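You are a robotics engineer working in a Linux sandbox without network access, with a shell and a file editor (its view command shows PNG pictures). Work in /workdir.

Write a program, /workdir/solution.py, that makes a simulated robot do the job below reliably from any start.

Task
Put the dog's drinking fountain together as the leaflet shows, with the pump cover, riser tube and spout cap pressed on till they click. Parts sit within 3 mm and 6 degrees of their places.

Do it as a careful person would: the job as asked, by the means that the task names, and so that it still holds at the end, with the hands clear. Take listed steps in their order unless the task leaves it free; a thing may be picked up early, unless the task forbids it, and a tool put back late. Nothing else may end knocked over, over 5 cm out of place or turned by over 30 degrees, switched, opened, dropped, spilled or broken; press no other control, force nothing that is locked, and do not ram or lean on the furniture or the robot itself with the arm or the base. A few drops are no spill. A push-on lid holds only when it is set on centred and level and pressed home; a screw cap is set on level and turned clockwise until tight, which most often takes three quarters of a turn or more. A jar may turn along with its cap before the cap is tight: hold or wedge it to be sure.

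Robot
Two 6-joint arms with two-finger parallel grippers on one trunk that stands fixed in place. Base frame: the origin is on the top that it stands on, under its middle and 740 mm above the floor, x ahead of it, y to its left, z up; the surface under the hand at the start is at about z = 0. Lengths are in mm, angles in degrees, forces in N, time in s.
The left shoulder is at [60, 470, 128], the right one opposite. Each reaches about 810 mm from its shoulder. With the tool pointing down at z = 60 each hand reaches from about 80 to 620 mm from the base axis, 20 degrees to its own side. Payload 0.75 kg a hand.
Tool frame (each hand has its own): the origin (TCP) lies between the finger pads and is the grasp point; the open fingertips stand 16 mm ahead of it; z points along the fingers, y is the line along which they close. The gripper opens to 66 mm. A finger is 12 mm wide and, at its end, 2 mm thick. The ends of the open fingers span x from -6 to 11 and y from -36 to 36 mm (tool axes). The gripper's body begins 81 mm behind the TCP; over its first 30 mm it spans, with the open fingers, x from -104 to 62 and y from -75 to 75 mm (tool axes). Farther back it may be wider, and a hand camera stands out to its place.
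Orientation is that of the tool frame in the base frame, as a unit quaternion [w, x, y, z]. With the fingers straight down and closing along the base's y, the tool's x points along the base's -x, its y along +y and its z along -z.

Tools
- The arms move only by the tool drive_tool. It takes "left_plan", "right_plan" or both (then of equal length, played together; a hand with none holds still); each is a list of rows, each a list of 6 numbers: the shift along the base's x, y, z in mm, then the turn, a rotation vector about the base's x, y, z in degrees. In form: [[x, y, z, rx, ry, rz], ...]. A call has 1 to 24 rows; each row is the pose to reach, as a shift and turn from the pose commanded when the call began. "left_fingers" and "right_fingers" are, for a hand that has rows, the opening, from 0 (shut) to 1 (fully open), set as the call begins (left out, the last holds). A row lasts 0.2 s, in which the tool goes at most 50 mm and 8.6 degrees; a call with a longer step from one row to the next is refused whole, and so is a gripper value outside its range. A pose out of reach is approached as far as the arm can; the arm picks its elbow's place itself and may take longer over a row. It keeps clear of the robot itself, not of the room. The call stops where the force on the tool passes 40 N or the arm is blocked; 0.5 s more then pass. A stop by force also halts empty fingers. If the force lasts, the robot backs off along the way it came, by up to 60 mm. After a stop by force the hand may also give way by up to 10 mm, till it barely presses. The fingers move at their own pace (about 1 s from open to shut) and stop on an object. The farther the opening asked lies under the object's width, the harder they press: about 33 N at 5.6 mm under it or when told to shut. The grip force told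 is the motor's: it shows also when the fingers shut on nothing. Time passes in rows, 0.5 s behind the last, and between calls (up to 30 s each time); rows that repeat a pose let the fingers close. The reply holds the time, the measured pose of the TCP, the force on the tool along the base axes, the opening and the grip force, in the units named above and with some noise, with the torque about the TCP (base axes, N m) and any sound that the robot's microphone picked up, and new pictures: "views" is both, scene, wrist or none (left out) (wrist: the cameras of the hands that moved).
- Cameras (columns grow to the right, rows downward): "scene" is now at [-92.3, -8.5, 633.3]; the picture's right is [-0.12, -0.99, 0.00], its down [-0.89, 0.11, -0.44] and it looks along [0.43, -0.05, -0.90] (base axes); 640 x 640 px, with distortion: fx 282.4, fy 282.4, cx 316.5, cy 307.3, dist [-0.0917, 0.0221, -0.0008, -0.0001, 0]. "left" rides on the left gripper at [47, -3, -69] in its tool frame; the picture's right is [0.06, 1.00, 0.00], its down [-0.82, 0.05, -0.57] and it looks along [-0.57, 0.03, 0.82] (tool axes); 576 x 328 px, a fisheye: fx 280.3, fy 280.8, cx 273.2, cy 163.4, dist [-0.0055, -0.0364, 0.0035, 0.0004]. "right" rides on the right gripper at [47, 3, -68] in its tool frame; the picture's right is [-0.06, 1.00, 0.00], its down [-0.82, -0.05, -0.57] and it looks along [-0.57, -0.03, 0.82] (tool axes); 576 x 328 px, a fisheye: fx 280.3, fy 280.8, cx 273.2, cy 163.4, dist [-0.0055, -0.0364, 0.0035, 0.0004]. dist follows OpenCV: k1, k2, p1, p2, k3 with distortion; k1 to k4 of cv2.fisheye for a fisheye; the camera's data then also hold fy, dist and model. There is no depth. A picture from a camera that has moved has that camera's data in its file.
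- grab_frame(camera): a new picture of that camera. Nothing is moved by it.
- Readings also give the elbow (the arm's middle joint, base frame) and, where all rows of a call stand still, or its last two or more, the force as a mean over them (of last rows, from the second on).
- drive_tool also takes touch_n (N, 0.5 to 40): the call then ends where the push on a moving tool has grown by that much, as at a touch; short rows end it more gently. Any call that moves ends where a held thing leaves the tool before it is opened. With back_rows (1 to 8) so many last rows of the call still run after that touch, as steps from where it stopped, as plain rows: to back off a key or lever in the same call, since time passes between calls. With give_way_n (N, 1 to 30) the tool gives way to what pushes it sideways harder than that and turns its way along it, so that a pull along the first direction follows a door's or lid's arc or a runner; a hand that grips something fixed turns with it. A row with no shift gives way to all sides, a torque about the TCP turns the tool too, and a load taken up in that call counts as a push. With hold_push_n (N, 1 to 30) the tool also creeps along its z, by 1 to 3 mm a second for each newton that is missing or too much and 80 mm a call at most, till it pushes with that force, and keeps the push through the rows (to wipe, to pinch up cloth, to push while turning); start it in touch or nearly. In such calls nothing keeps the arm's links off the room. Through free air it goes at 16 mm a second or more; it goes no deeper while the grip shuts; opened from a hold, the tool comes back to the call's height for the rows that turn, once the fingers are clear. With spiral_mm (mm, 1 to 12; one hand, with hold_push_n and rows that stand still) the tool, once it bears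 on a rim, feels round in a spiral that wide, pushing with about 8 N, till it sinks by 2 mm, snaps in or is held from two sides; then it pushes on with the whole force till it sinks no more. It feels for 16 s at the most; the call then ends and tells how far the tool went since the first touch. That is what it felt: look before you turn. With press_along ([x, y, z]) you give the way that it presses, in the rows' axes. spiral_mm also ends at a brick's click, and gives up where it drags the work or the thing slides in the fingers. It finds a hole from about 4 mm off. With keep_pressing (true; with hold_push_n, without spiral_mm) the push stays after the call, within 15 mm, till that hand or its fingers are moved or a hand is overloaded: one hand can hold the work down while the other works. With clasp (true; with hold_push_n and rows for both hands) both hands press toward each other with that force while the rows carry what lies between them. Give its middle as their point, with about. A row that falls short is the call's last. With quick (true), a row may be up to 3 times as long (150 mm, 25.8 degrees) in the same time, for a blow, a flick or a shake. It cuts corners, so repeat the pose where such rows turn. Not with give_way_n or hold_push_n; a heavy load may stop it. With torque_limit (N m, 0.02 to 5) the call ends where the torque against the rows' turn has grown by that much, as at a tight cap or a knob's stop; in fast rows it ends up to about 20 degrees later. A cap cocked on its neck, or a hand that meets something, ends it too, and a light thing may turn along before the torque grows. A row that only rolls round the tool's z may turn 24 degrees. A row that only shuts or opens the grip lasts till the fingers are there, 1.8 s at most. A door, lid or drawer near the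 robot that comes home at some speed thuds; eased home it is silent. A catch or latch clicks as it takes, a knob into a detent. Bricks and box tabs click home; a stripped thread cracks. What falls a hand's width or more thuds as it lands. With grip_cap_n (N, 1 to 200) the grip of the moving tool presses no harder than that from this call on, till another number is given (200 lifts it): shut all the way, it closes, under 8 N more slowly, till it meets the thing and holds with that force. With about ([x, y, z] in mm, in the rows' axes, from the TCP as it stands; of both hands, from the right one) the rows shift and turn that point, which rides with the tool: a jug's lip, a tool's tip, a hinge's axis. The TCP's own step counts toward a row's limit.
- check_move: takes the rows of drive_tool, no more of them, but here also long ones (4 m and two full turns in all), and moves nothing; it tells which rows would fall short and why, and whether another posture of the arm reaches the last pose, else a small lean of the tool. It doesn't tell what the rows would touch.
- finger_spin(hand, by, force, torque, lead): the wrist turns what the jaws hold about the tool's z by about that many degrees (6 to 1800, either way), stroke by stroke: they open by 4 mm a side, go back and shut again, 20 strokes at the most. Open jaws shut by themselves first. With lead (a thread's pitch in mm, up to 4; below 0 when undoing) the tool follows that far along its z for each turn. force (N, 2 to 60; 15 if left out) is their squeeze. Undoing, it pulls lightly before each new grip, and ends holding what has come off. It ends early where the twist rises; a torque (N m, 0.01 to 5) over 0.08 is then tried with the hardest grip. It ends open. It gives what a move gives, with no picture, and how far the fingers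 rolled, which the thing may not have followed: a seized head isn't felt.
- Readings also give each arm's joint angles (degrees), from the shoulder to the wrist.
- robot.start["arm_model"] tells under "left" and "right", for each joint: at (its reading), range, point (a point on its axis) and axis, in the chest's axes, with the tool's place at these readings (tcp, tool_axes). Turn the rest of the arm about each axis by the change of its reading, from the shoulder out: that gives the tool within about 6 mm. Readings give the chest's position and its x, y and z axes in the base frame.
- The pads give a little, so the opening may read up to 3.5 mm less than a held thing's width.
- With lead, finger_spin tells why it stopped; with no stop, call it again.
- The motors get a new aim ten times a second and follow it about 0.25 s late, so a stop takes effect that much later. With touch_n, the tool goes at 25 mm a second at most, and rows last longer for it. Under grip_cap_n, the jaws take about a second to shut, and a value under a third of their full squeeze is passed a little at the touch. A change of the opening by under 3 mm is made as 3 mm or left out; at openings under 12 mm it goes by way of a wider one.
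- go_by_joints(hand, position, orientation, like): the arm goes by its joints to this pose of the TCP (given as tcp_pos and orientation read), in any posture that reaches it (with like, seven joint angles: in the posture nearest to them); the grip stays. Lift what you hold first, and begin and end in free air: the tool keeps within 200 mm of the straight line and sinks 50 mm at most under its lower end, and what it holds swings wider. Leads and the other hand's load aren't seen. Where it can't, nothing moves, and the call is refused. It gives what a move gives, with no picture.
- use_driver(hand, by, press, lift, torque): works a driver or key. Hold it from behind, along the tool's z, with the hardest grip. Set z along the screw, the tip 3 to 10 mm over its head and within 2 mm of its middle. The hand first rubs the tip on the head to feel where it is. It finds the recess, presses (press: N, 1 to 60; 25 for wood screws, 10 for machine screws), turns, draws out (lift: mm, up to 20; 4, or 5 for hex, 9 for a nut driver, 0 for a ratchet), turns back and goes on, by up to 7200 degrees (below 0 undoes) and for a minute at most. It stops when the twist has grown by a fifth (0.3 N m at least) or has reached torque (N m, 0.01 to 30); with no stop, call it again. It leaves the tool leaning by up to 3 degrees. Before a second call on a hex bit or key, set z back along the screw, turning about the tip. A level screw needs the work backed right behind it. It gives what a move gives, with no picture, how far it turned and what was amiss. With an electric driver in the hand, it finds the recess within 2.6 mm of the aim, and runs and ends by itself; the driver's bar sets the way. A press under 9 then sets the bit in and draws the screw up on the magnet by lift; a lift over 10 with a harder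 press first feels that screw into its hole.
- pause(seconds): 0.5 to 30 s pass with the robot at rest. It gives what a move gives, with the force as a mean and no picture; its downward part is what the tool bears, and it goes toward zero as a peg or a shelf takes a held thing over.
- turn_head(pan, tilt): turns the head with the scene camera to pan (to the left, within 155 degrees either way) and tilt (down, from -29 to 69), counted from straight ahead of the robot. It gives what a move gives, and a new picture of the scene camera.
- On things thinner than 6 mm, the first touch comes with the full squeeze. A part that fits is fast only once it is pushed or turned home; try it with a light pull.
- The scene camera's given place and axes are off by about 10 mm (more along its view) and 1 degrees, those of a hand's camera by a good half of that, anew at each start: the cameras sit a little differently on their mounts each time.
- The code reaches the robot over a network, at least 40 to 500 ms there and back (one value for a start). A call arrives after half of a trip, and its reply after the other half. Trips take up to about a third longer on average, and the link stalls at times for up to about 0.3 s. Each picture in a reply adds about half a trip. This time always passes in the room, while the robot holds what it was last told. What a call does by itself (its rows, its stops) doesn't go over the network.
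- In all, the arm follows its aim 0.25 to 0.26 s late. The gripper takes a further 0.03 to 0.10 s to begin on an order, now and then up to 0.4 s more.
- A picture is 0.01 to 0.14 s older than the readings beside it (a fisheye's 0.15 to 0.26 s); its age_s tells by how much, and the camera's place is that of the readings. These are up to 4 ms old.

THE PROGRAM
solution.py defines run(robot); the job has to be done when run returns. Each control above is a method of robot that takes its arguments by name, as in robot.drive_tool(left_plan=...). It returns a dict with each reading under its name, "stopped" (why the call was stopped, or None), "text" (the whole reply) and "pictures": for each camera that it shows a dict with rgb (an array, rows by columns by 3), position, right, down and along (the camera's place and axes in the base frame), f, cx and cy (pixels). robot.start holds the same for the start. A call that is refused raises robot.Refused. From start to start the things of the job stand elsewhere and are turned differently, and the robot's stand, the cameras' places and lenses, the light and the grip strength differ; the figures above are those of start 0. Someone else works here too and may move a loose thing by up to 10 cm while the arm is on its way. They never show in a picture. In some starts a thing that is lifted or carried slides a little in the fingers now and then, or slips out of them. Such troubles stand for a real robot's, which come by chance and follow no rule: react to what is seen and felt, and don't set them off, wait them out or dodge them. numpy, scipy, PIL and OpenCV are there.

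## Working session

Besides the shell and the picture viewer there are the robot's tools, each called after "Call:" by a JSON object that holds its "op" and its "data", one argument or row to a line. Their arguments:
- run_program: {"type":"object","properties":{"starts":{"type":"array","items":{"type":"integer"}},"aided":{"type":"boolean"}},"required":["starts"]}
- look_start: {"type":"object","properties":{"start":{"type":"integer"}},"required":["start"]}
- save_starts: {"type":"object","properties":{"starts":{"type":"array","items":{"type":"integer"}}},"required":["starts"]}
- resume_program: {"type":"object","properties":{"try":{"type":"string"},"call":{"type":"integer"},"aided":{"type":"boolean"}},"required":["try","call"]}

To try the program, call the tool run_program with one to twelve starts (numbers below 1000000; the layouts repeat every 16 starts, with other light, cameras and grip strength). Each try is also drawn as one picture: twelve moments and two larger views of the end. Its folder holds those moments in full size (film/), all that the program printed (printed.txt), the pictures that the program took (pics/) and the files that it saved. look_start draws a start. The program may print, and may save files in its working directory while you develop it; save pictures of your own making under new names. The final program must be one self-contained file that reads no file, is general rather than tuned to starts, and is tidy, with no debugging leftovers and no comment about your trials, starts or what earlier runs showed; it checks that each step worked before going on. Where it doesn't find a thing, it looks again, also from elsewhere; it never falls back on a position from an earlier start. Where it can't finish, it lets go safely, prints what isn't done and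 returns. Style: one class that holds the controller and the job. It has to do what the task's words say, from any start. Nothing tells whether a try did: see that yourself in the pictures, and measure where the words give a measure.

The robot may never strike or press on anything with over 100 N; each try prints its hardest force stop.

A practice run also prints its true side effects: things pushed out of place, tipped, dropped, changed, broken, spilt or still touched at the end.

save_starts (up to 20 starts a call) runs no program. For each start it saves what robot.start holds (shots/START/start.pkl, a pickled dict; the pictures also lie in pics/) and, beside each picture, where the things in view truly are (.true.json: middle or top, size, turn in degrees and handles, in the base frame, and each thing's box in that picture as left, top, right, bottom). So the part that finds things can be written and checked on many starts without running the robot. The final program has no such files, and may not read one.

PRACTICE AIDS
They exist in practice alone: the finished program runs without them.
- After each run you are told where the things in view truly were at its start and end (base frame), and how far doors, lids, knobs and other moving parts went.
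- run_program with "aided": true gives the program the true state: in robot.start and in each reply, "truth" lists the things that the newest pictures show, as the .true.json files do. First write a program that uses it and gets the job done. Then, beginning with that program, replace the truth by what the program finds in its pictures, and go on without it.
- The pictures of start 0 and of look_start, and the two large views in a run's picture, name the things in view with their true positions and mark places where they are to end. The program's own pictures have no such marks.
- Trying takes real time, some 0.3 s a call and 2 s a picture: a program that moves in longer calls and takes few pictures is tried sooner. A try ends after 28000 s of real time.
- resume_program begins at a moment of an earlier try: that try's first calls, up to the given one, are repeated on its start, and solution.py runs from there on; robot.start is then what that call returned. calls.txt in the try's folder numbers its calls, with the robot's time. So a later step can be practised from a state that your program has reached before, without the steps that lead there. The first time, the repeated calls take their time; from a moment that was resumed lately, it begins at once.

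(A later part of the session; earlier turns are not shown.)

```bash
cd /workdir && cat src/c_vision.py
```

```text
# ----------------------------------------------------------------------------- pictures


def project(lens, points):
    """The pixels of points given in the camera's frame."""
    x, y, z = np.moveaxis(points, -1, 0)
    k = lens["dist"]
    if lens["model"] == "fisheye":
        radius = np.hypot(x, y) + 1e-9
        angle = np.minimum(np.arctan2(radius, z), 1.45)
        a2 = angle * angle
        gain = angle * (1 + a2 * (k[0] + a2 * (k[1] + a2 * (k[2] + a2 * k[3])))) / radius
        x, y = x * gain, y * gain
    else:
        z = np.maximum(z, 0.5 * np.hypot(x, y) + 1e-9)
        x, y = x / z, y / z
        r2 = x * x + y * y
        gain = 1 + r2 * (k[0] + r2 * (k[1] + r2 * k[4]))
        x, y = (x * gain + 2 * k[2] * x * y + k[3] * (r2 + 2 * x * x),
                y * gain + 2 * k[3] * x * y + k[2] * (r2 + 2 * y * y))
    return np.stack([lens["f"] * x + lens["cx"], lens["fy"] * y + lens["cy"]], -1)


def sample(image, pixels):
    """The values of an image at pixels (..., 2); zero outside it."""
    grid = pixels.reshape(-1, pixels.shape[-2], 2).astype(np.float32)
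    values = cv2.remap(image, grid, None, cv2.INTER_LINEAR)
    return values.reshape(pixels.shape[:-1] + image.shape[2:])


def tone_of(rgb):
    """A picture smoothed and with its shadows lifted, for finding edges."""
    return cv2.GaussianBlur(16 * np.sqrt(rgb.astype(np.float32) + 4), (0, 0), 0.8)


def colours_of(rgb, view):
    """A mask for each colour of the kit; greys are judged against the wood near them."""
    smooth = cv2.GaussianBlur(rgb.astype(np.float32), (0, 0), 0.9)
    warm = np.log((smooth[..., 0] + 8) / (smooth[..., 1] + 8))
    cool = np.log((smooth[..., 2] + 8) / (smooth[..., 1] + 8))
    light = smooth.max(2)
    wood = (view > 0) & (warm > 0.08) & (warm < 0.33) & (cool < -0.16) & (cool > -0.45)
    usual = np.median(light[wood if wood.sum() > 500 else view > 0])
    nearby = [cv2.blur((values * wood).astype(np.float32), (61, 61)) for values in (light, 1)]
    light = light / ((nearby[0] + 0.08 * usual) / (nearby[1] + 0.08))
    plain = (np.abs(warm + 0.04) < 0.17) & (np.abs(cool - 0.04) < 0.17) & (cool - warm > -0.17)
    masks = {"blue": (warm < -0.25) & (cool > 0.12),
             "green": (warm < -0.13) & (warm + cool < -0.3) & (cool < -0.08),
             "yellow": (cool < -0.48) & (warm > -0.08) & (warm < 0.3),
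             "red": (warm > 0.5) & (cool > -0.33),
             "orange": (warm > 0.36) & (cool < -0.48),
             "white": plain & (light > 1.25),
             "grey": plain & (light > 0.42) & (light < 2.0),
             "black": plain & (light < 0.6)}
    return {name: 255 * mask.astype(np.uint8) for name, mask in masks.items()}


def normals_at(lens, points, tangents):
    """The pixels of points on curves, and the curves' normals in the picture."""
    pixels = project(lens, points)
    along = unit(project(lens, points + 0.1 * tangents) - pixels)
    return pixels, along[:, ::-1] * [-1, 1]


def nearest_edges(tone, pixels, normals, reach, rising=False):
    """How far along its normal each pixel's most likely edge lies, and how strong it is."""
    steps = np.arange(-reach - 1, reach + 1.01, 0.5)
    line = pixels[:, None] + normals[:, None] * steps[:, None]
    side = (normals[:, ::-1] * [-1.5, 1.5])[:, None]
    values = sum(sample(tone, line + k * side) for k in (-1, 0, 1)) / 3
    change = values[:, 3:-1] - values[:, 1:-3]
    slope = np.maximum(change.sum(2), 0) / 1.7 if rising else np.linalg.norm(change, axis=2)
    steps = steps[3:-3]
    before, here, after = slope[:, :-2], slope[:, 1:-1], slope[:, 2:]
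    peak = (here >= before) & (here > after) & (here > 3)
    merit = peak * np.sqrt(here) * np.exp(-0.5 * (steps / (0.6 * reach)) ** 2)
    best = np.arange(len(pixels)), merit.argmax(1)
    bend = np.minimum(before[best] - 2 * here[best] + after[best], -1e-6)
    offset = steps[best[1]] + np.clip(0.25 * (before[best] - after[best]) / bend, -0.5, 0.5)
    return offset, here[best] * peak[best]


def finger_edges(opening):
    """Points and tangents of the outline of both fingers, in the tool frame."""
    points, tangents = [], []
    for side in (1, -1):
        corners = (FINGER + [0, opening / 2, 0]) * [1, side, 1]
        for i, shares in ((0, np.linspace(0.1, 0.97, 30)), (2, np.linspace(0.2, 0.8, 8)),
                          (3, np.linspace(0.04, 0.8, 30))):
            edge = corners[i + 1] - corners[i]
            points.append(corners[i] + shares[:, None] * edge)
            tangents.append(np.tile(side * unit(edge), (len(shares), 1)))
    return np.vstack(points), np.vstack(tangents)


def fit_mount(lens, tone, mount, opening):
    """Where a hand's camera sits on the tool, from the outline of the dark fingers."""
    points, tangents = finger_edges(opening)

    def seen_from(change):
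        position, rotation = compose(mount, (change[:3], turn(change[3:])))
        return normals_at(lens, (points - position) @ rotation, tangents @ rotation)

    across = np.stack(np.meshgrid(*[np.arange(-16.0, 16.1)] * 2, [0.0]), -1).reshape(-1, 1, 3)
    normals, grey, best = seen_from(np.zeros(6))[1], tone.max(2), (-np.inf, None)
    for depth in range(-39, 40, 3):
        shifts = across + [0, 0, depth]
        pixels = project(lens, (points - mount[0]) @ mount[1] - shifts)
        contrast = sample(grey, pixels + 4 * normals) - sample(grey, pixels - 4 * normals)
        merit = np.clip(contrast, -40, 40).mean(1)
        if merit.max() > best[0]:
            best = merit.max(), shifts[merit.argmax(), 0]
    change, spread = np.r_[best[1], 0, 0, 0], np.array([5, 5, 12, 0.5, 0.5, 0.5])
    for reach in (8, 6, 4, 3, 2, 2, 2):
        pixels, normals = seen_from(change)
        offset, strength = nearest_edges(tone, pixels, normals, reach, rising=True)
        slopes = np.stack([((seen_from(change + 0.01 * step)[0] - pixels) * normals).sum(1) * 100
                           for step in np.eye(6)], 1)
        weight = 2 * np.minimum(strength / 10, 1) / (1 + (3 * offset / reach) ** 2)
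        change = change + np.linalg.solve((slopes.T * weight) @ slopes + np.diag(spread ** -2),
                                          (slopes.T * weight) @ offset - change / spread ** 2)
    return compose(mount, (change[:3], turn(change[3:])))


def open_view(lens, shape, mount, opening):
    """A mask of the pixels that show the room: inside the lens and clear of the fingers."""
    mask = np.zeros(shape[:2], np.uint8)
    if mount is None:
        mask[4:-4, 4:-4] = 1
        return mask
    cv2.circle(mask, (shape[1] // 2, shape[0] // 2), round(0.475 * shape[1]), 1, -1)
    for side in (1, -1):
        corners = ((FINGER + [0, opening / 2, 0]) * [1, side, 1] - mount[0]) @ mount[1]
        flat = corners[:, :2] / np.maximum(corners[:, 2:], 5)
        hull = cv2.convexHull(flat.astype(np.float32))[:, 0]
        ring = np.vstack([np.linspace(a, b, 24) for a, b in zip(hull, np.roll(hull, -1, 0))])
        cv2.fillPoly(mask, [project(lens, np.c_[ring, np.ones(len(ring))]).round().astype(int)], 0)
    return cv2.erode(mask, np.ones((7, 7), np.uint8), borderValue=0)


def hidden(profile, points, eye):
    """Which points a solid of revolution hides from an eye; all in the solid's frame."""
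    rays = eye - points
    rise = np.where(np.abs(rays[:, 2:]) < 1e-3, 1e-3, rays[:, 2:])
    r0, z0 = profile.T
    dr, dz = (np.roll(profile, -1, 0) - profile).T
    t0, t1 = (z0 - points[:, 2:]) / rise, dz / rise
    x0, y0 = points[:, :1] + t0 * rays[:, :1], points[:, 1:2] + t0 * rays[:, 1:2]
    x1, y1 = t1 * rays[:, :1], t1 * rays[:, 1:2]
    a, b, c = x1 * x1 + y1 * y1 - dr * dr, x0 * x1 + y0 * y1 - r0 * dr, x0 * x0 + y0 * y0 - r0 * r0
    a = np.where(np.abs(a) < 1e-9, 1e-9, a)
    square = b * b - a * c
    share = (-b + np.sqrt(np.maximum(square, 0)) * [[[1]], [[-1]]]) / a
    t = t0 + share * t1
    clear = 0.6 / np.linalg.norm(rays, axis=1, keepdims=True)
    return ((square > 0) & (share >= 0) & (share <= 1) & (t > clear) & (t < 1)).any((0, 2))


def outline(part, eye):
    """Points and tangents of the creases and silhouettes that an eye sees, in the part's frame."""
    profile, towards = part.profile, np.arctan2(eye[1], eye[0])
    spacing = max(np.linalg.norm(eye) / 110, part.radius / 30)
    points, tangents = [], []
    for radius, height in profile[part.creases]:
        count = max(12, int(2 * np.pi * radius / spacing))
        angles = towards + np.arange(count) * 2 * np.pi / count
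        cos, sin = np.cos(angles), np.sin(angles)
        points.append(np.c_[radius * cos, radius * sin, np.full(count, height)])
        tangents.append(np.c_[-sin, cos, np.zeros(count)])
    for start, (dr, dz) in zip(profile, np.roll(profile, -1, 0) - profile):
        if dz < 3.5:
            continue
        cosine = (start[0] - dr / dz * (start[1] - eye[2])) / (np.hypot(eye[0], eye[1]) + 1e-6)
        if abs(cosine) < 0.98:
            count = max(2, int(dz / spacing))
            radius, height = (start + np.outer((np.arange(count) + 0.5) / count, (dr, dz))).T
            for angle in towards + np.arccos(cosine) * np.array([1, -1]):
                cos, sin = np.cos(angle), np.sin(angle)
                points.append(np.c_[radius * cos, radius * sin, height])
                tangents.append(np.tile(unit(np.array([dr * cos, dr * sin, dz])), (count, 1)))
    points, tangents = np.vstack(points), np.vstack(tangents)
    seen = ~hidden(profile, points, eye)
    return points[seen], tangents[seen]


def in_view(shot, points, screens):
    """Which points (camera frame) a picture shows, past the (part, pose) pairs in screens."""
    seen = sample(shot.open, project(shot.lens, points)) > 0
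    for part, (position, rotation) in screens:
        if seen.any():
            seen[seen] = ~hidden(part.profile, (points[seen] - position) @ rotation,
                                 -position @ rotation)
    return seen


def visible_outline(shot, part, pose, screens):
    """The outline that a picture shows (camera frame), and its share of the whole outline."""
    position, rotation = pose
    points, tangents = outline(part, -position @ rotation)
    points, tangents = points @ rotation.T + position, tangents @ rotation.T
    seen = in_view(shot, points, screens)
    return points[seen], tangents[seen], seen.mean()


def core_points(part, pose):
    radius, bottom, top = part.core
    ring = spin(2, np.arange(0, 360, 30))[:, :, 0] * radius
    points = np.vstack([ring * size + height * UP for size in (0.7, 1) for height in (bottom, top)])
    return points @ pose[1].T + pose[0]


def colour_share(shot, part, pose, screens):
    """How much of what a picture shows of a part's core has the part's colour."""
    points = core_points(part, pose)
    points = points[in_view(shot, points, screens)]
    if len(points) < 4:
        return 0.0
    return np.mean(sample(shot.colours[part.colour], project(shot.lens, points)) > 127)


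def outline_merit(shot, part, pose, screens, shifts, step):
    """How much contrast a part's outline meets after each of these shifts, which lie step apart."""
    points, tangents, _ = visible_outline(shot, part, pose, screens)
    if len(points) < 12:
        return np.zeros(len(shifts))
    pick = slice(None, None, len(points) // 120 + 1)
    points, normals = points[pick], normals_at(shot.lens, points[pick], tangents[pick])[1]
    pixels = project(shot.lens, (points + shifts[:, None]).astype(np.float32))
    width = max(1.0, 0.7 * step * shot.lens["f"] / np.linalg.norm(pose[0])) * normals
    tone = tone_for(shot, part)
    contrast = np.linalg.norm(sample(tone, pixels + width) - sample(tone, pixels - width), axis=2)
    return (np.sqrt(np.minimum(contrast, 60)) * sample(shot.open, pixels)).mean(1)


def search_outline(shot, part, pose, screens, reach):
    """The pose, shifted by up to reach, at which the outline meets most edges."""
    middle = pose[0] + pose[1][:, 2] * part.height / 2
    distance = np.linalg.norm(middle)
    across = unit(np.cross(middle, [0, 1, 0]))
    axes = np.array([across, np.cross(unit(middle), across), unit(middle)])
    step = max(1.3 * distance / shot.lens["f"], reach / 14)
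    steps = np.arange(-round(reach / step), round(reach / step) + 1) * step
    depth_step = step * distance / max(part.radius, part.height / 2)
    depths = np.arange(-int(reach / depth_step), int(reach / depth_step) + 1) * depth_step
    shifts = np.stack(np.meshgrid(steps, steps, depths), -1).reshape(-1, 3) @ axes
    merit = outline_merit(shot, part, pose, screens, shifts, step) + 1e-6
    merit *= 1 - 0.1 * np.minimum((shifts ** 2).sum(1) / reach ** 2, 2)
    return pose[0] + shifts[merit.argmax()], pose[1]


def fill_vanes(rgb, red):
    """A picture in which the gaps between the impeller's vanes are painted red."""
    rgb = rgb.copy()
    count, blobs = cv2.connectedComponents(cv2.dilate(red, np.ones((5, 5), np.uint8)))
    pixels, blobs = np.argwhere(red)[:, ::-1].astype(np.int32), blobs[red > 0]
    for blob in np.flatnonzero(np.bincount(blobs, minlength=count) >= 20):
        cv2.fillConvexPoly(rgb, cv2.convexHull(pixels[blobs == blob]), (190, 20, 20))
    return rgb


def tone_for(shot, part):
    return shot.filled if part is IMPELLER else shot.tone


def pose_change(start, end):
    """From one pose of a round part to another: the shift, and the lean about start's x and y."""
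    axis = np.einsum("...ij,...i->...j", start[1], end[1][..., 2])
    return np.concatenate([end[0] - start[0], np.degrees(axis[..., 1::-1] * [-1, 1])], -1)


def changed(pose, change):
    """The pose of a round part after such a change."""
    return pose[0] + change[:3], pose[1] @ turn([change[3], change[4], 0])


def fit_outline(shot, part, guess, screens, within, trust, rough):
    """Fit a part's outline to a picture's edges, within so far of a guess in the camera's frame.

    trust is the inverse covariance (5 x 5) of the guess; rough tells that its axis is in doubt.
    The result holds the fitted pose, how well the edges bear it out, and what the edges alone
    say (offset, root).
    """
    pose, tone = search_outline(shot, part, guess, screens, within), tone_for(shot, part)
    for reach in (8, 6, 5, 4, 3, 2.5, 2, 2) if rough else (5, 4, 3, 2.5, 2, 2):
        points, tangents, _ = visible_outline(shot, part, pose, screens)
        if len(points) < 12:
            return None
        pixels, normals = normals_at(shot.lens, points, tangents)
        offset, strength = nearest_edges(tone, pixels, normals, reach)
        moves = [np.broadcast_to(axis, points.shape) for axis in np.eye(3)]
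        moves += [np.radians(np.cross(pose[1][:, i], points - pose[0])) for i in (0, 1)]
        slopes = ((project(shot.lens, points + 0.01 * np.array(moves)) - pixels) * normals).sum(2).T * 100
        change, pull = np.zeros(5), trust @ pose_change(pose, guess)
        for scale in (reach / 2, reach / 3, reach / 4):
            miss = offset - slopes @ change
            weight = 2 * np.minimum(strength / 12, 1) ** 2 / (1 + (miss / scale) ** 2)
            normal, push = (slopes.T * weight) @ slopes, (slopes.T * weight) @ offset
            change = np.linalg.solve(normal + trust, push + pull)
        pose = changed(pose, change)
    distance = np.linalg.norm(pose[0])
    pixel, ray = distance / shot.lens["f"], unit(pose[0])
    bias = np.diag([(0.3 * pixel) ** 2 + (part.rough / 3) ** 2] * 3
                   + [0.15 ** 2 + (15 * (pixel + 2 * part.rough) / part.radius) ** 2] * 2)
    bias[:3, :3] += np.outer(ray, ray) * (distance * (part.rough + 0.3 * pixel) / part.radius) ** 2
    normal = normal + 1e-4 * np.eye(5)
    root = np.linalg.inv(np.linalg.cholesky(np.linalg.inv(normal) + bias))
    support = np.mean((np.abs(offset - slopes @ change) < 1) & (strength > 4))
    return SimpleNamespace(pose=pose, support=support, colour=colour_share(shot, part, pose, screens),
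                           length=len(points), root=root, offset=np.linalg.solve(normal, push) - change)
```

```bash
cd /workdir && cat src/d_map.py
```

```text
# ------------------------------------------------------------------------------ the job

CELL = 4.0
TABLE = np.stack(np.meshgrid(np.arange(-120, 780, CELL), np.arange(-720, 720, CELL), indexing="ij"), -1)
# Where the right hand looks at the table from: x, y, z, yaw, tilt.  The left hand mirrors it.
SURVEY = [(300, -300, 230, 60, 10), (430, -270, 230, 90, 0), (330, -240, 200, 100, -10),
          (140, -250, 220, 80, 0), (200, -300, 230, -10, 0), (260, -420, 230, 10, 0)]
PARKING = (250, -470, 220, 0, 0)
TILTS = np.arange(-55.0, 56, 5)
# The line from a hand's camera that passes just under its fingertips.
SIGHT = unit(np.array([-0.33, 0.0, 1.0]))
SAFE_GAP, RELAY_COST, ATTEMPTS = 22.0, 4.0, 20


def lift_off(part):
    """How far above its grip the open hand is clear of a part and has a good view of it."""
    return max(part.height - part.grip_height + 18, 40)


def entry_height(step):
    """How far above its seat a part is clear of the fountain."""
    return max(BASIN.height - step.seat, step.depth) + 14


def carry(picks, puts, further=0.0):
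    """The cheapest pair of stances with the same hand and the same grip."""
    plans = [SimpleNamespace(cost=pick.cost + puts[grip].cost + further, pick=pick, put=puts[grip])
             for grip, pick in picks.items() if grip in puts]
    return min(plans, key=lambda plan: plan.cost, default=SimpleNamespace(cost=np.inf))


def station(hand, x, y, z, yaw, tilt):
    side = 1 if hand == "right" else -1
    return np.array([x, side * y, z], float), facing(side * yaw, tilt)


def given_pose(picture):
    left, _, right = np.linalg.svd(np.c_[picture["right"], picture["down"], picture["along"]])
    return np.array(picture["position"], float), left @ right


def new_thing(part, pose, seated=False):
    """A part at rest.  While it stands upright, every sighting refines its place."""
    return SimpleNamespace(part=part, position=pose[0], rotation=pose[1], expected=pose[0], seated=seated,
                           spread=np.array([40, 40, 2.0 if pose[0][2] else 0.05]))


def pose_of(thing):
    return thing.position, thing.rotation


def extent(thing):
    """The column that a thing takes up: x, y, radius, top."""
    part, axis = thing.part, thing.rotation[:, 2]
    half, slant = part.height / 2, np.hypot(axis[0], axis[1])
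    x, y, z = thing.position + half * axis
    return x, y, np.hypot(part.radius, slant * half), z + abs(axis[2]) * half + slant * part.radius


def levelled(part, pose, like, eye):
    """A pose slid along the line of sight, to bring the part's waist nearly as high as in another pose.

    The flatter that line and the sharper the part's outline, the more its measured distance counts.
    """
    waist, wanted = [place + part.waist * axes[:, 2] - eye for place, axes in (pose, like)]
    ray, sharpness = unit(waist), 0.1 / (0.1 + part.rough)
    return pose[0] + ray * (wanted[2] - waist[2]) * ray[2] / (ray[2] ** 2 + sharpness ** 2), pose[1]


def reversed_pose(part, pose):
    """A part's pose with its two ends swapped."""
    return compose(pose, (part.height * UP, spin(1, 180)))


def level_shifts(reach, step):
    """A grid of shifts along the table."""
    steps = np.arange(-(reach // step), reach // step + 1) * step
    shifts = np.stack(np.meshgrid(steps, steps, [0.0]), -1).reshape(-1, 3)
    return shifts[aside(shifts) <= reach]


def aside(offset):
    """The length of an offset's level part."""
    return np.hypot(offset[..., 0], offset[..., 1])


class Mishap(Exception):
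    """Something did not go as planned."""


class FountainJob:
    """The controller and the job."""

    def __init__(self, robot):
        self.robot = robot
        self.reply, self.readings = robot.start, dict(robot.start)
        self.errors = {camera: np.zeros(20) for camera in HANDS + ("scene",)}
        self.mount = {hand: relative(self.read_pose(hand), given_pose(robot.start["pictures"][hand]))
                      for hand in HANDS}
        self.command = {hand: self.joints(hand) for hand in HANDS}
        self.load, self.parked = dict.fromkeys(HANDS), dict.fromkeys(HANDS, False)
        self.things, self.sightings, self.leaflet = [], [], None
        self.pocket, self.lost, self.blocked = np.array([POCKET_OFFSET, 0, 0]), None, []
        self.clicks, self.done, self.random = 0, 0, np.random.default_rng(0)
        self.recent, self.misplaced = [], False

    # ---- readings and pictures

    def take(self, reply):
        """Keep a reply's readings, and count the push fits that snap home or pop off."""
        self.reply = reply
        self.readings.update(reply)
        heard = str(reply.get("heard"))
        self.clicks = max(self.clicks + heard.count("snap") + heard.count("click") - heard.count("pop"), 0)
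        return reply

    def read_pose(self, hand):
        w, x, y, z = self.readings[hand + "_orientation"]
        return (np.array(self.readings[hand + "_tcp_pos"], float),
                Rotation.from_quat([x, y, z, w]).as_matrix())

    def joints(self, hand):
        return joints_for(hand, self.read_pose(hand))

    def tool(self, hand):
        return true_tool_pose(hand, self.joints(hand), self.errors[hand])

    def opening(self, hand):
        return self.readings[hand + "_opening"]

    def push(self, hand):
        return self.readings[hand + "_force"][2]

    def shot(self, camera, reply):
        """A reply's picture with all that is needed to place and search it."""
        lens = reply["pictures"][camera]
        shot = SimpleNamespace(camera=camera, lens=lens, rgb=lens["rgb"], tone=tone_of(lens["rgb"]))
        if camera == "scene":
            position, rotation = given_pose(lens)
            shot.state, shot.opening = np.r_[position, rotation.ravel()], None
        else:
            shot.state, shot.opening = self.joints(camera), self.opening(camera)
        return self.mask(shot)

    def mask(self, shot):
        shot.open = open_view(shot.lens, shot.rgb.shape, self.mount.get(shot.camera), shot.opening)
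        shot.colours = colours_of(shot.rgb, shot.open)
        shot.filled = tone_of(fill_vanes(shot.rgb, shot.colours["red"] * shot.open))
        return shot

    def camera_poses(self, camera, states, errors):
        if camera == "scene":
            given = states[..., :3], states[..., 3:].reshape(states.shape[:-1] + (3, 3))
            return compose(given, (errors[14:17], turn(errors[17:])))
        return compose(true_tool_pose(camera, states, errors), self.mount[camera])

    def eye(self, shot):
        return self.camera_poses(shot.camera, shot.state, self.errors[shot.camera])

    # ---- the map of the table

    def calibrate(self):
        """Fit the errors of arms and cameras, and the places of the things, to all sightings."""
        things = list({id(seen.thing): seen.thing for seen in self.sightings}.values())
        column = {id(thing): 60 + 3 * i for i, thing in enumerate(things)}
        spread = np.concatenate([ARM_SPREAD, ARM_SPREAD, HEAD_SPREAD] + [t.spread for t in things])
        for tolerance in (400, 100, 12, 12, 12):
            now = np.concatenate(list(self.errors.values()) + [t.position - t.expected for t in things])
            normal, push = np.diag(spread ** -2), -now / spread ** 2
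            for i, camera in enumerate(self.errors):
                group = [seen for seen in self.sightings if seen.camera == camera]
                for seen, miss, slopes in zip(group, *self.misses(camera, group)):
                    first = column[id(seen.thing)]
                    index = np.r_[20 * i:20 * i + 20, first:first + 3]
                    weighted = slopes.T / (1 + miss @ miss / tolerance)
                    normal[np.ix_(index, index)] += weighted @ slopes
                    push[index] -= weighted @ miss
            change = np.linalg.solve(normal, push)
            for camera, step in zip(self.errors, change[:60].reshape(3, 20)):
                self.errors[camera] = self.errors[camera] + step
            for thing, step in zip(things, change[60:].reshape(-1, 3)):
                thing.position = thing.position + step

    def misses(self, camera, group):
        """How far one camera's sightings lie from the map, in their spreads, and the slopes."""
        if not group:
            return [], []
        states, places, positions, rotations, roots, offsets = map(np.array, zip(
            *[(s.state, s.thing.position, *s.fit.pose, s.fit.root, s.fit.offset) for s in group]))

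        def miss(change):
            eyes, axes = self.camera_poses(camera, states, self.errors[camera] + change[:20])
            poses = np.einsum("nji,nj->ni", axes, places + change[20:] - eyes), axes.swapaxes(1, 2)
            return np.einsum("nij,nj->ni", roots, pose_change((positions, rotations), poses) - offsets)

        now = miss(np.zeros(23))
        return now, np.stack([(miss(1e-3 * step) - now) * 1e3 for step in np.eye(23)], -1)

    def screens(self, shot, ignoring=None):
        """The things that may hide others in a picture, posed in its camera's frame."""
        eye = self.eye(shot)
        poses = [(t.part, relative(eye, pose_of(t))) for t in self.things if t is not ignoring]
        load = self.load.get(shot.camera)
        if load is not None and load is not ignoring:
            poses.append((load.part, relative(self.mount[shot.camera], load.pose)))
        return poses

    def evidence(self, shots, part):
        """For each cell of the table, how much the pictures look as if the part stood there."""
        radius, bottom, top = part.core
        span = int((radius + 22) / CELL)
        distance = CELL * np.hypot(*np.mgrid[-span:span + 1, -span:span + 1])
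        kernels = [distance <= radius, (distance > radius + 10) & (distance <= radius + 22)]
        kernels = [(kernel / kernel.sum()).astype(np.float32) for kernel in kernels]
        coloured, visible = np.zeros((2,) + TABLE.shape[:2], np.float32)
        for shot in shots:
            position, rotation = self.eye(shot)
            for height in (bottom, top):
                cells = np.dstack([TABLE, np.full(TABLE.shape[:2], height)])
                pixels = project(shot.lens, ((cells - position) @ rotation).astype(np.float32))
                weight = sample(shot.open, pixels) * self.unscreened(position, cells, part)
                coloured += weight * (sample(shot.colours[part.colour], pixels) > 127)
                visible += weight
        core, ring = [cv2.filter2D(coloured, -1, kernel) / (cv2.filter2D(visible, -1, kernel) + 0.3)
                      for kernel in kernels]
        return (core - ring) * self.standing_room(TABLE, 0.6 * part.radius)

    def unscreened(self, eye, points, part):
        """Which points are not hidden behind the basin or the leaflet."""
        rays, clear = eye - points, np.ones(points.shape[:-1], bool)
        for basin in self.find_all(BASIN) if part is not BASIN else []:
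            offset = basin.position[:2] - points[..., :2]
            share = np.clip((offset * rays[..., :2]).sum(-1) / ((rays[..., :2] ** 2).sum(-1) + 1e-6),
                            0, (BASIN.height - points[..., 2]) / rays[..., 2])
            clear &= np.linalg.norm(offset - share[..., None] * rays[..., :2], axis=-1) > BASIN.radius
        if self.leaflet is not None:
            for share in np.linspace(0.0, 0.7, 8):
                clear &= self.leaflet_distance(points + share * rays) > 0
        return clear

    def leaflet_distance(self, points):
        x, y, z = np.moveaxis((points - self.leaflet[0]) @ self.leaflet[1], -1, 0)
        slope = np.radians(LEAFLET_LEAN)
        return np.maximum.reduce([z * np.sin(slope) - x * np.cos(slope), x - LEAFLET_DEPTH,
                                  np.abs(y) - LEAFLET_WIDTH / 2, z - LEAFLET_HEIGHT])

    def ground(self, places):
        """The height of what a part would rest on at these places: the table, or the fountain."""
        top = self.wide_parts()[-1]
        level = BASIN_FLOOR if top.part is BASIN else top.position[2] + POCKET_FLOOR
        return np.where(self.in_basin(places), level, 0.0)

    def standing_room(self, places, room):
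        """Which places (x, y) are on the table and have this much room from all that is known."""
        free = (np.abs(places[..., 0] - 340) < 370) & (np.abs(places[..., 1]) < 620)
        for x, y, radius, _ in [*COLUMNS, *map(extent, self.things)]:
            free &= np.hypot(places[..., 0] - x, places[..., 1] - y) > radius + room
        if self.leaflet is not None:
            free &= self.leaflet_distance(np.insert(places, 2, 0, axis=-1)) > room
        return free

    def candidates(self, shots, part, count):
        """The likeliest places of a part on the table, with their evidence."""
        evidence, found = self.evidence(shots, part), []
        while len(found) < count and evidence.max() > 0.1:
            place = TABLE[np.unravel_index(evidence.argmax(), evidence.shape)]
            found.append((np.r_[place, 0.0], evidence.max()))
            evidence[np.linalg.norm(TABLE - place, axis=2) < part.radius + 20] = 0
        return found

    def shows(self, shot, thing):
        """Whether a picture should show enough of a thing to measure it."""
        pose = relative(self.eye(shot), pose_of(thing))
        points, _, share = visible_outline(shot, thing.part, pose, self.screens(shot, thing))
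        return share > 0.3 or (thing.part.wide and len(points) > 70 and aside(pose[0]) < 150)

    def sight(self, shot, thing, reach=5.0, doubt=0.7, least_colour=0.15):
        """Measure a thing in a picture, within reach of its place and doubt of its axis."""
        if not self.shows(shot, thing):
            return None
        eye, screens = self.eye(shot), self.screens(shot, thing)
        spread = np.diag([reach ** 2] * 3 + [doubt ** 2] * 2)
        spread[:3, :3] -= np.outer(eye[1][2], eye[1][2]) * max(reach ** 2 - (3 * doubt) ** 2, 0)
        for part in (BASIN, RIM) if thing.part is BASIN else (thing.part,):
            fit = fit_outline(shot, part, relative(eye, pose_of(thing)), screens, reach,
                              np.linalg.inv(spread), rough=doubt > 2)
            if fit and fit.support > 0.48 - 0.12 * part.rough and (part.wide or fit.colour >= least_colour):
                pose = compose(eye, fit.pose)
                return SimpleNamespace(camera=shot.camera, state=shot.state, thing=thing, fit=fit, pose=pose,
                                       level=levelled(part, pose, pose_of(thing), eye[0]))
        return None

    def find_all(self, part):
        return [thing for thing in self.things if thing.part is part]

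    def in_basin(self, places):
        return aside(places - self.find_all(BASIN)[0].position) < BASIN.radius - 6

    def fountain(self):
        """The basin and what is in it."""
        return [thing for thing in self.things
                if thing.part is BASIN or (self.in_basin(thing.position) and thing.position[2] > 1)]

    def wide_parts(self):
        """The parts that tell where the fountain is, from the bottom up."""
        return self.find_all(BASIN) + [thing for thing in self.things if thing.seated and thing.part.wide]

    def forget(self, thing):
        self.things = [other for other in self.things if other is not thing]

    def move(self, thing, position):
        """Note that a thing has moved sideways; the fountain moves as a whole."""
        shift = (position - thing.position) * [1, 1, 0]
        for thing in self.fountain() if thing.seated or thing.part is BASIN else [thing]:
            before = SimpleNamespace(**vars(thing))
            for seen in self.sightings:
                seen.thing = before if seen.thing is thing else seen.thing
            thing.position, thing.expected = thing.position + shift, thing.expected + shift

    def observe(self, shot, thing):
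        """Measure a thing in a new picture and refine the map by it.  Tell whether it is there."""
        tipped = lean(pose_of(thing)) > 1
        seen = self.sight(shot, thing, 5.0, 4.0 if tipped else 0.7)
        self.note("observe", thing, seen, shot)
        if seen and tipped:
            thing.position, thing.rotation = seen.level
        elif seen:
            if aside(seen.level[0] - thing.position) > (5 if thing.seated else 3):
                self.move(thing, seen.level[0])
            self.sightings.append(seen)
            self.calibrate()
        return seen is not None

    def discover(self, shots, part):
        """Put the best supported place of an upright part on the map, if there is one."""
        best = 0.0, None, []
        for place, evidence in self.candidates(shots, part, 4):
            thing = new_thing(part, upright(place))
            seen = [s for s in (self.sight(shot, thing, 12.0) for shot in shots) if s]
            if seen:
                thing.position = np.median([s.pose[0] for s in seen], 0) * [1, 1, 0]
                seen = [s for s in seen if np.linalg.norm(s.pose[0] - thing.position) < 6]
                merit = evidence * sum(s.fit.support - 0.35 for s in seen)
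                best = max(best, (merit, thing, seen), key=lambda entry: entry[0])
        if best[1] is not None:
            self.things.append(best[1])
            self.sightings += best[2]

    def likely_rests(self, shots, part, place, reach):
        """For each way to rest, the part's likeliest pose near a place; the best first."""
        places = place + level_shifts(reach, 2.0)
        places = places[self.leaflet_distance(places) > part.radius]
        for other in self.things:
            if other.part is part or (other.seated and not other.part.wide and len(self.wide_parts()) == 1):
                places = places[aside(places - other.position) > other.part.radius + 5]
        places[:, 2] = self.ground(places)
        eyes, middle, found = [self.eye(shot) for shot in shots], np.median(places, 0), []
        for pitch, heading in part.rests[:1] if part.wide else part.rests:
            pose, merit = resting(part, middle, pitch, heading), 0
            for shot, eye in zip(shots, eyes):
                shifts, seen = (places - middle) @ eye[1], relative(eye, pose)
                core = project(shot.lens, core_points(part, seen) + shifts[:, None])
                merit = merit + (outline_merit(shot, part, seen, [], shifts, 2.0)
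                                 + sample(shot.colours[part.colour], core).mean(1) / 128)
            found.append((merit.max(), (pose[0] + places[merit.argmax()] - middle, pose[1])))
        return [pose for _, pose in sorted(found, key=lambda entry: -entry[0])]

    def identify(self, shots, part, poses):
        """Put a part on the map with that one of these poses which all pictures bear out best."""
        best = 0.0, None
        for pose in poses:
            thing = new_thing(part, pose)
            seen = [self.sight(shot, thing, 5.0, 1.0 if lean(pose) % 180 < 1 else 6.0) for shot in shots]
            if all(seen) and np.linalg.norm(seen[0].level[0] - seen[-1].level[0]) < 8:
                merit = sum((s.fit.support - 0.35) * (0.5 + s.fit.colour) * s.fit.length ** 0.5 for s in seen)
                self.note("guess", merit, pose, seen)
                if lean(pose) % 180 < 1:
                    pose = np.r_[np.mean([s.level[0][:2] for s in seen], 0), pose[0][2]], pose[1]
                else:
                    pose = changed(pose, np.mean([pose_change(pose, s.level) for s in seen], 0))
                best = max(best, (merit * (1.1 if lean(pose) < 1 else 1), pose), key=lambda entry: entry[0])
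        if best[1] is None:
            return None
        self.things.append(new_thing(part, best[1]))
        return self.things[-1]

    def find_pocket(self, shot):
        """Find a free pocket of the tray by the holes in its floor.  Tell whether there is one."""
        tray, eye, yaws = self.find_all(TRAY)[0], self.eye(shot), np.arange(0, 360, 0.25)
        holes = POCKET_HOLES + [POCKET_OFFSET, 0, POCKET_FLOOR]
        ring = np.array([(0, 0, 0), (3.8, 0, 0), (-3.8, 0, 0), (0, 3.8, 0), (0, -3.8, 0)])
        points = tray.position + (holes + ring[:, None])[:, None] @ spin(2, yaws).swapaxes(1, 2)
        pixels = project(shot.lens, (points - eye[0]) @ eye[1])
        values, shown = sample(shot.tone[..., 1].copy(), pixels), sample(shot.open, pixels).min(0)
        merit = (np.clip(values[1:].min(0) - values[0], 0, 20) * shown).sum(1)
        self.note("pocket", yaws[merit.argmax()], merit.max(), np.roll(merit, 720)[merit.argmax()], np.median(merit))
        if merit.max() < 60:
            return False
        self.pocket = spin(2, yaws[merit.argmax()])[:, 0] * POCKET_OFFSET
        for other in self.find_all(FILTER):
            if other.seated:
                other.position = tray.position - self.pocket + POCKET_FLOOR * UP
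        return True

    def find_leaflet(self, shots):
        """Place the leaflet by its pale margin: roughly in the last picture, finely in all."""
        slope = np.array([np.tan(np.radians(LEAFLET_LEAN)), 0, 1])
        inside = [(0, y, 0) + 5 * slope for y in np.linspace(-200, 200, 21)]
        outside = [(-7, y, 0) for y in np.linspace(-200, 200, 21)]
        for side in (-1, 1):
            for height in np.linspace(10, 130, 8):
                inside.append((0, side * (LEAFLET_WIDTH / 2 - 5), 0) + height * slope)
                outside.append((0, side * (LEAFLET_WIDTH / 2 + 7), 0) + height * slope)
        middle = np.array([540.0, 0, 0])
        for group, reach, step in ((shots[-1:], (160, 400), 4), (shots, (20, 20), 2)):
            shifts = np.meshgrid(*[np.arange(-r, r + 1, step) for r in reach], [0])
            places, best = middle + np.stack(shifts, -1).reshape(-1, 1, 3), -np.inf
            for yaw in np.arange(-12, 13, step / 2):
                merit, points = 0, places + np.vstack([inside, outside]) @ spin(2, yaw).T
                for shot in group:
                    position, rotation = self.eye(shot)
                    pixels = project(shot.lens, (points - position) @ rotation)
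                    pale, dark = np.split(sample(shot.tone[..., 2].copy(), pixels), 2, 1)
                    shown = np.multiply(*np.split(sample(shot.open, pixels), 2, 1))
                    merit = merit + (np.clip(pale - dark, -30, 60) * shown).sum(1)
                if merit.max() > best:
                    best, middle = merit.max(), places[merit.argmax(), 0]
                    self.leaflet = middle, spin(2, yaw)

    def build_map(self, shots):
        """Calibrate on the big parts, each picture searched by itself; then find the rest."""
        self.things, self.leaflet = [], None
        for hand in HANDS:
            own = [shot for shot in shots if shot.camera == hand]
            self.mount[hand] = fit_mount(own[0].lens, np.mean([shot.tone for shot in own], 0),
                                         self.mount[hand], own[-1].opening)
            for shot in own:
                self.mask(shot)
        for part in (BASIN, TRAY, LID):
            for place, _ in self.candidates(shots, part, 1):
                self.things.append(new_thing(part, upright(place)))
        for reach, doubt in ((45.0, 4.0), (20.0, 2.1), (6.0, 1.0)):
            seen = (self.sight(shot, thing, reach, doubt) for shot in shots for thing in self.things)
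            self.sightings = [s for s in seen if s]
            self.calibrate()
        self.find_leaflet(shots)
        for part in (CAP, IMPELLER, FOAM, FILTER, FILTER, RISER, COVER, PUMP):
            self.discover(shots, part)
        self.calibrate()
```

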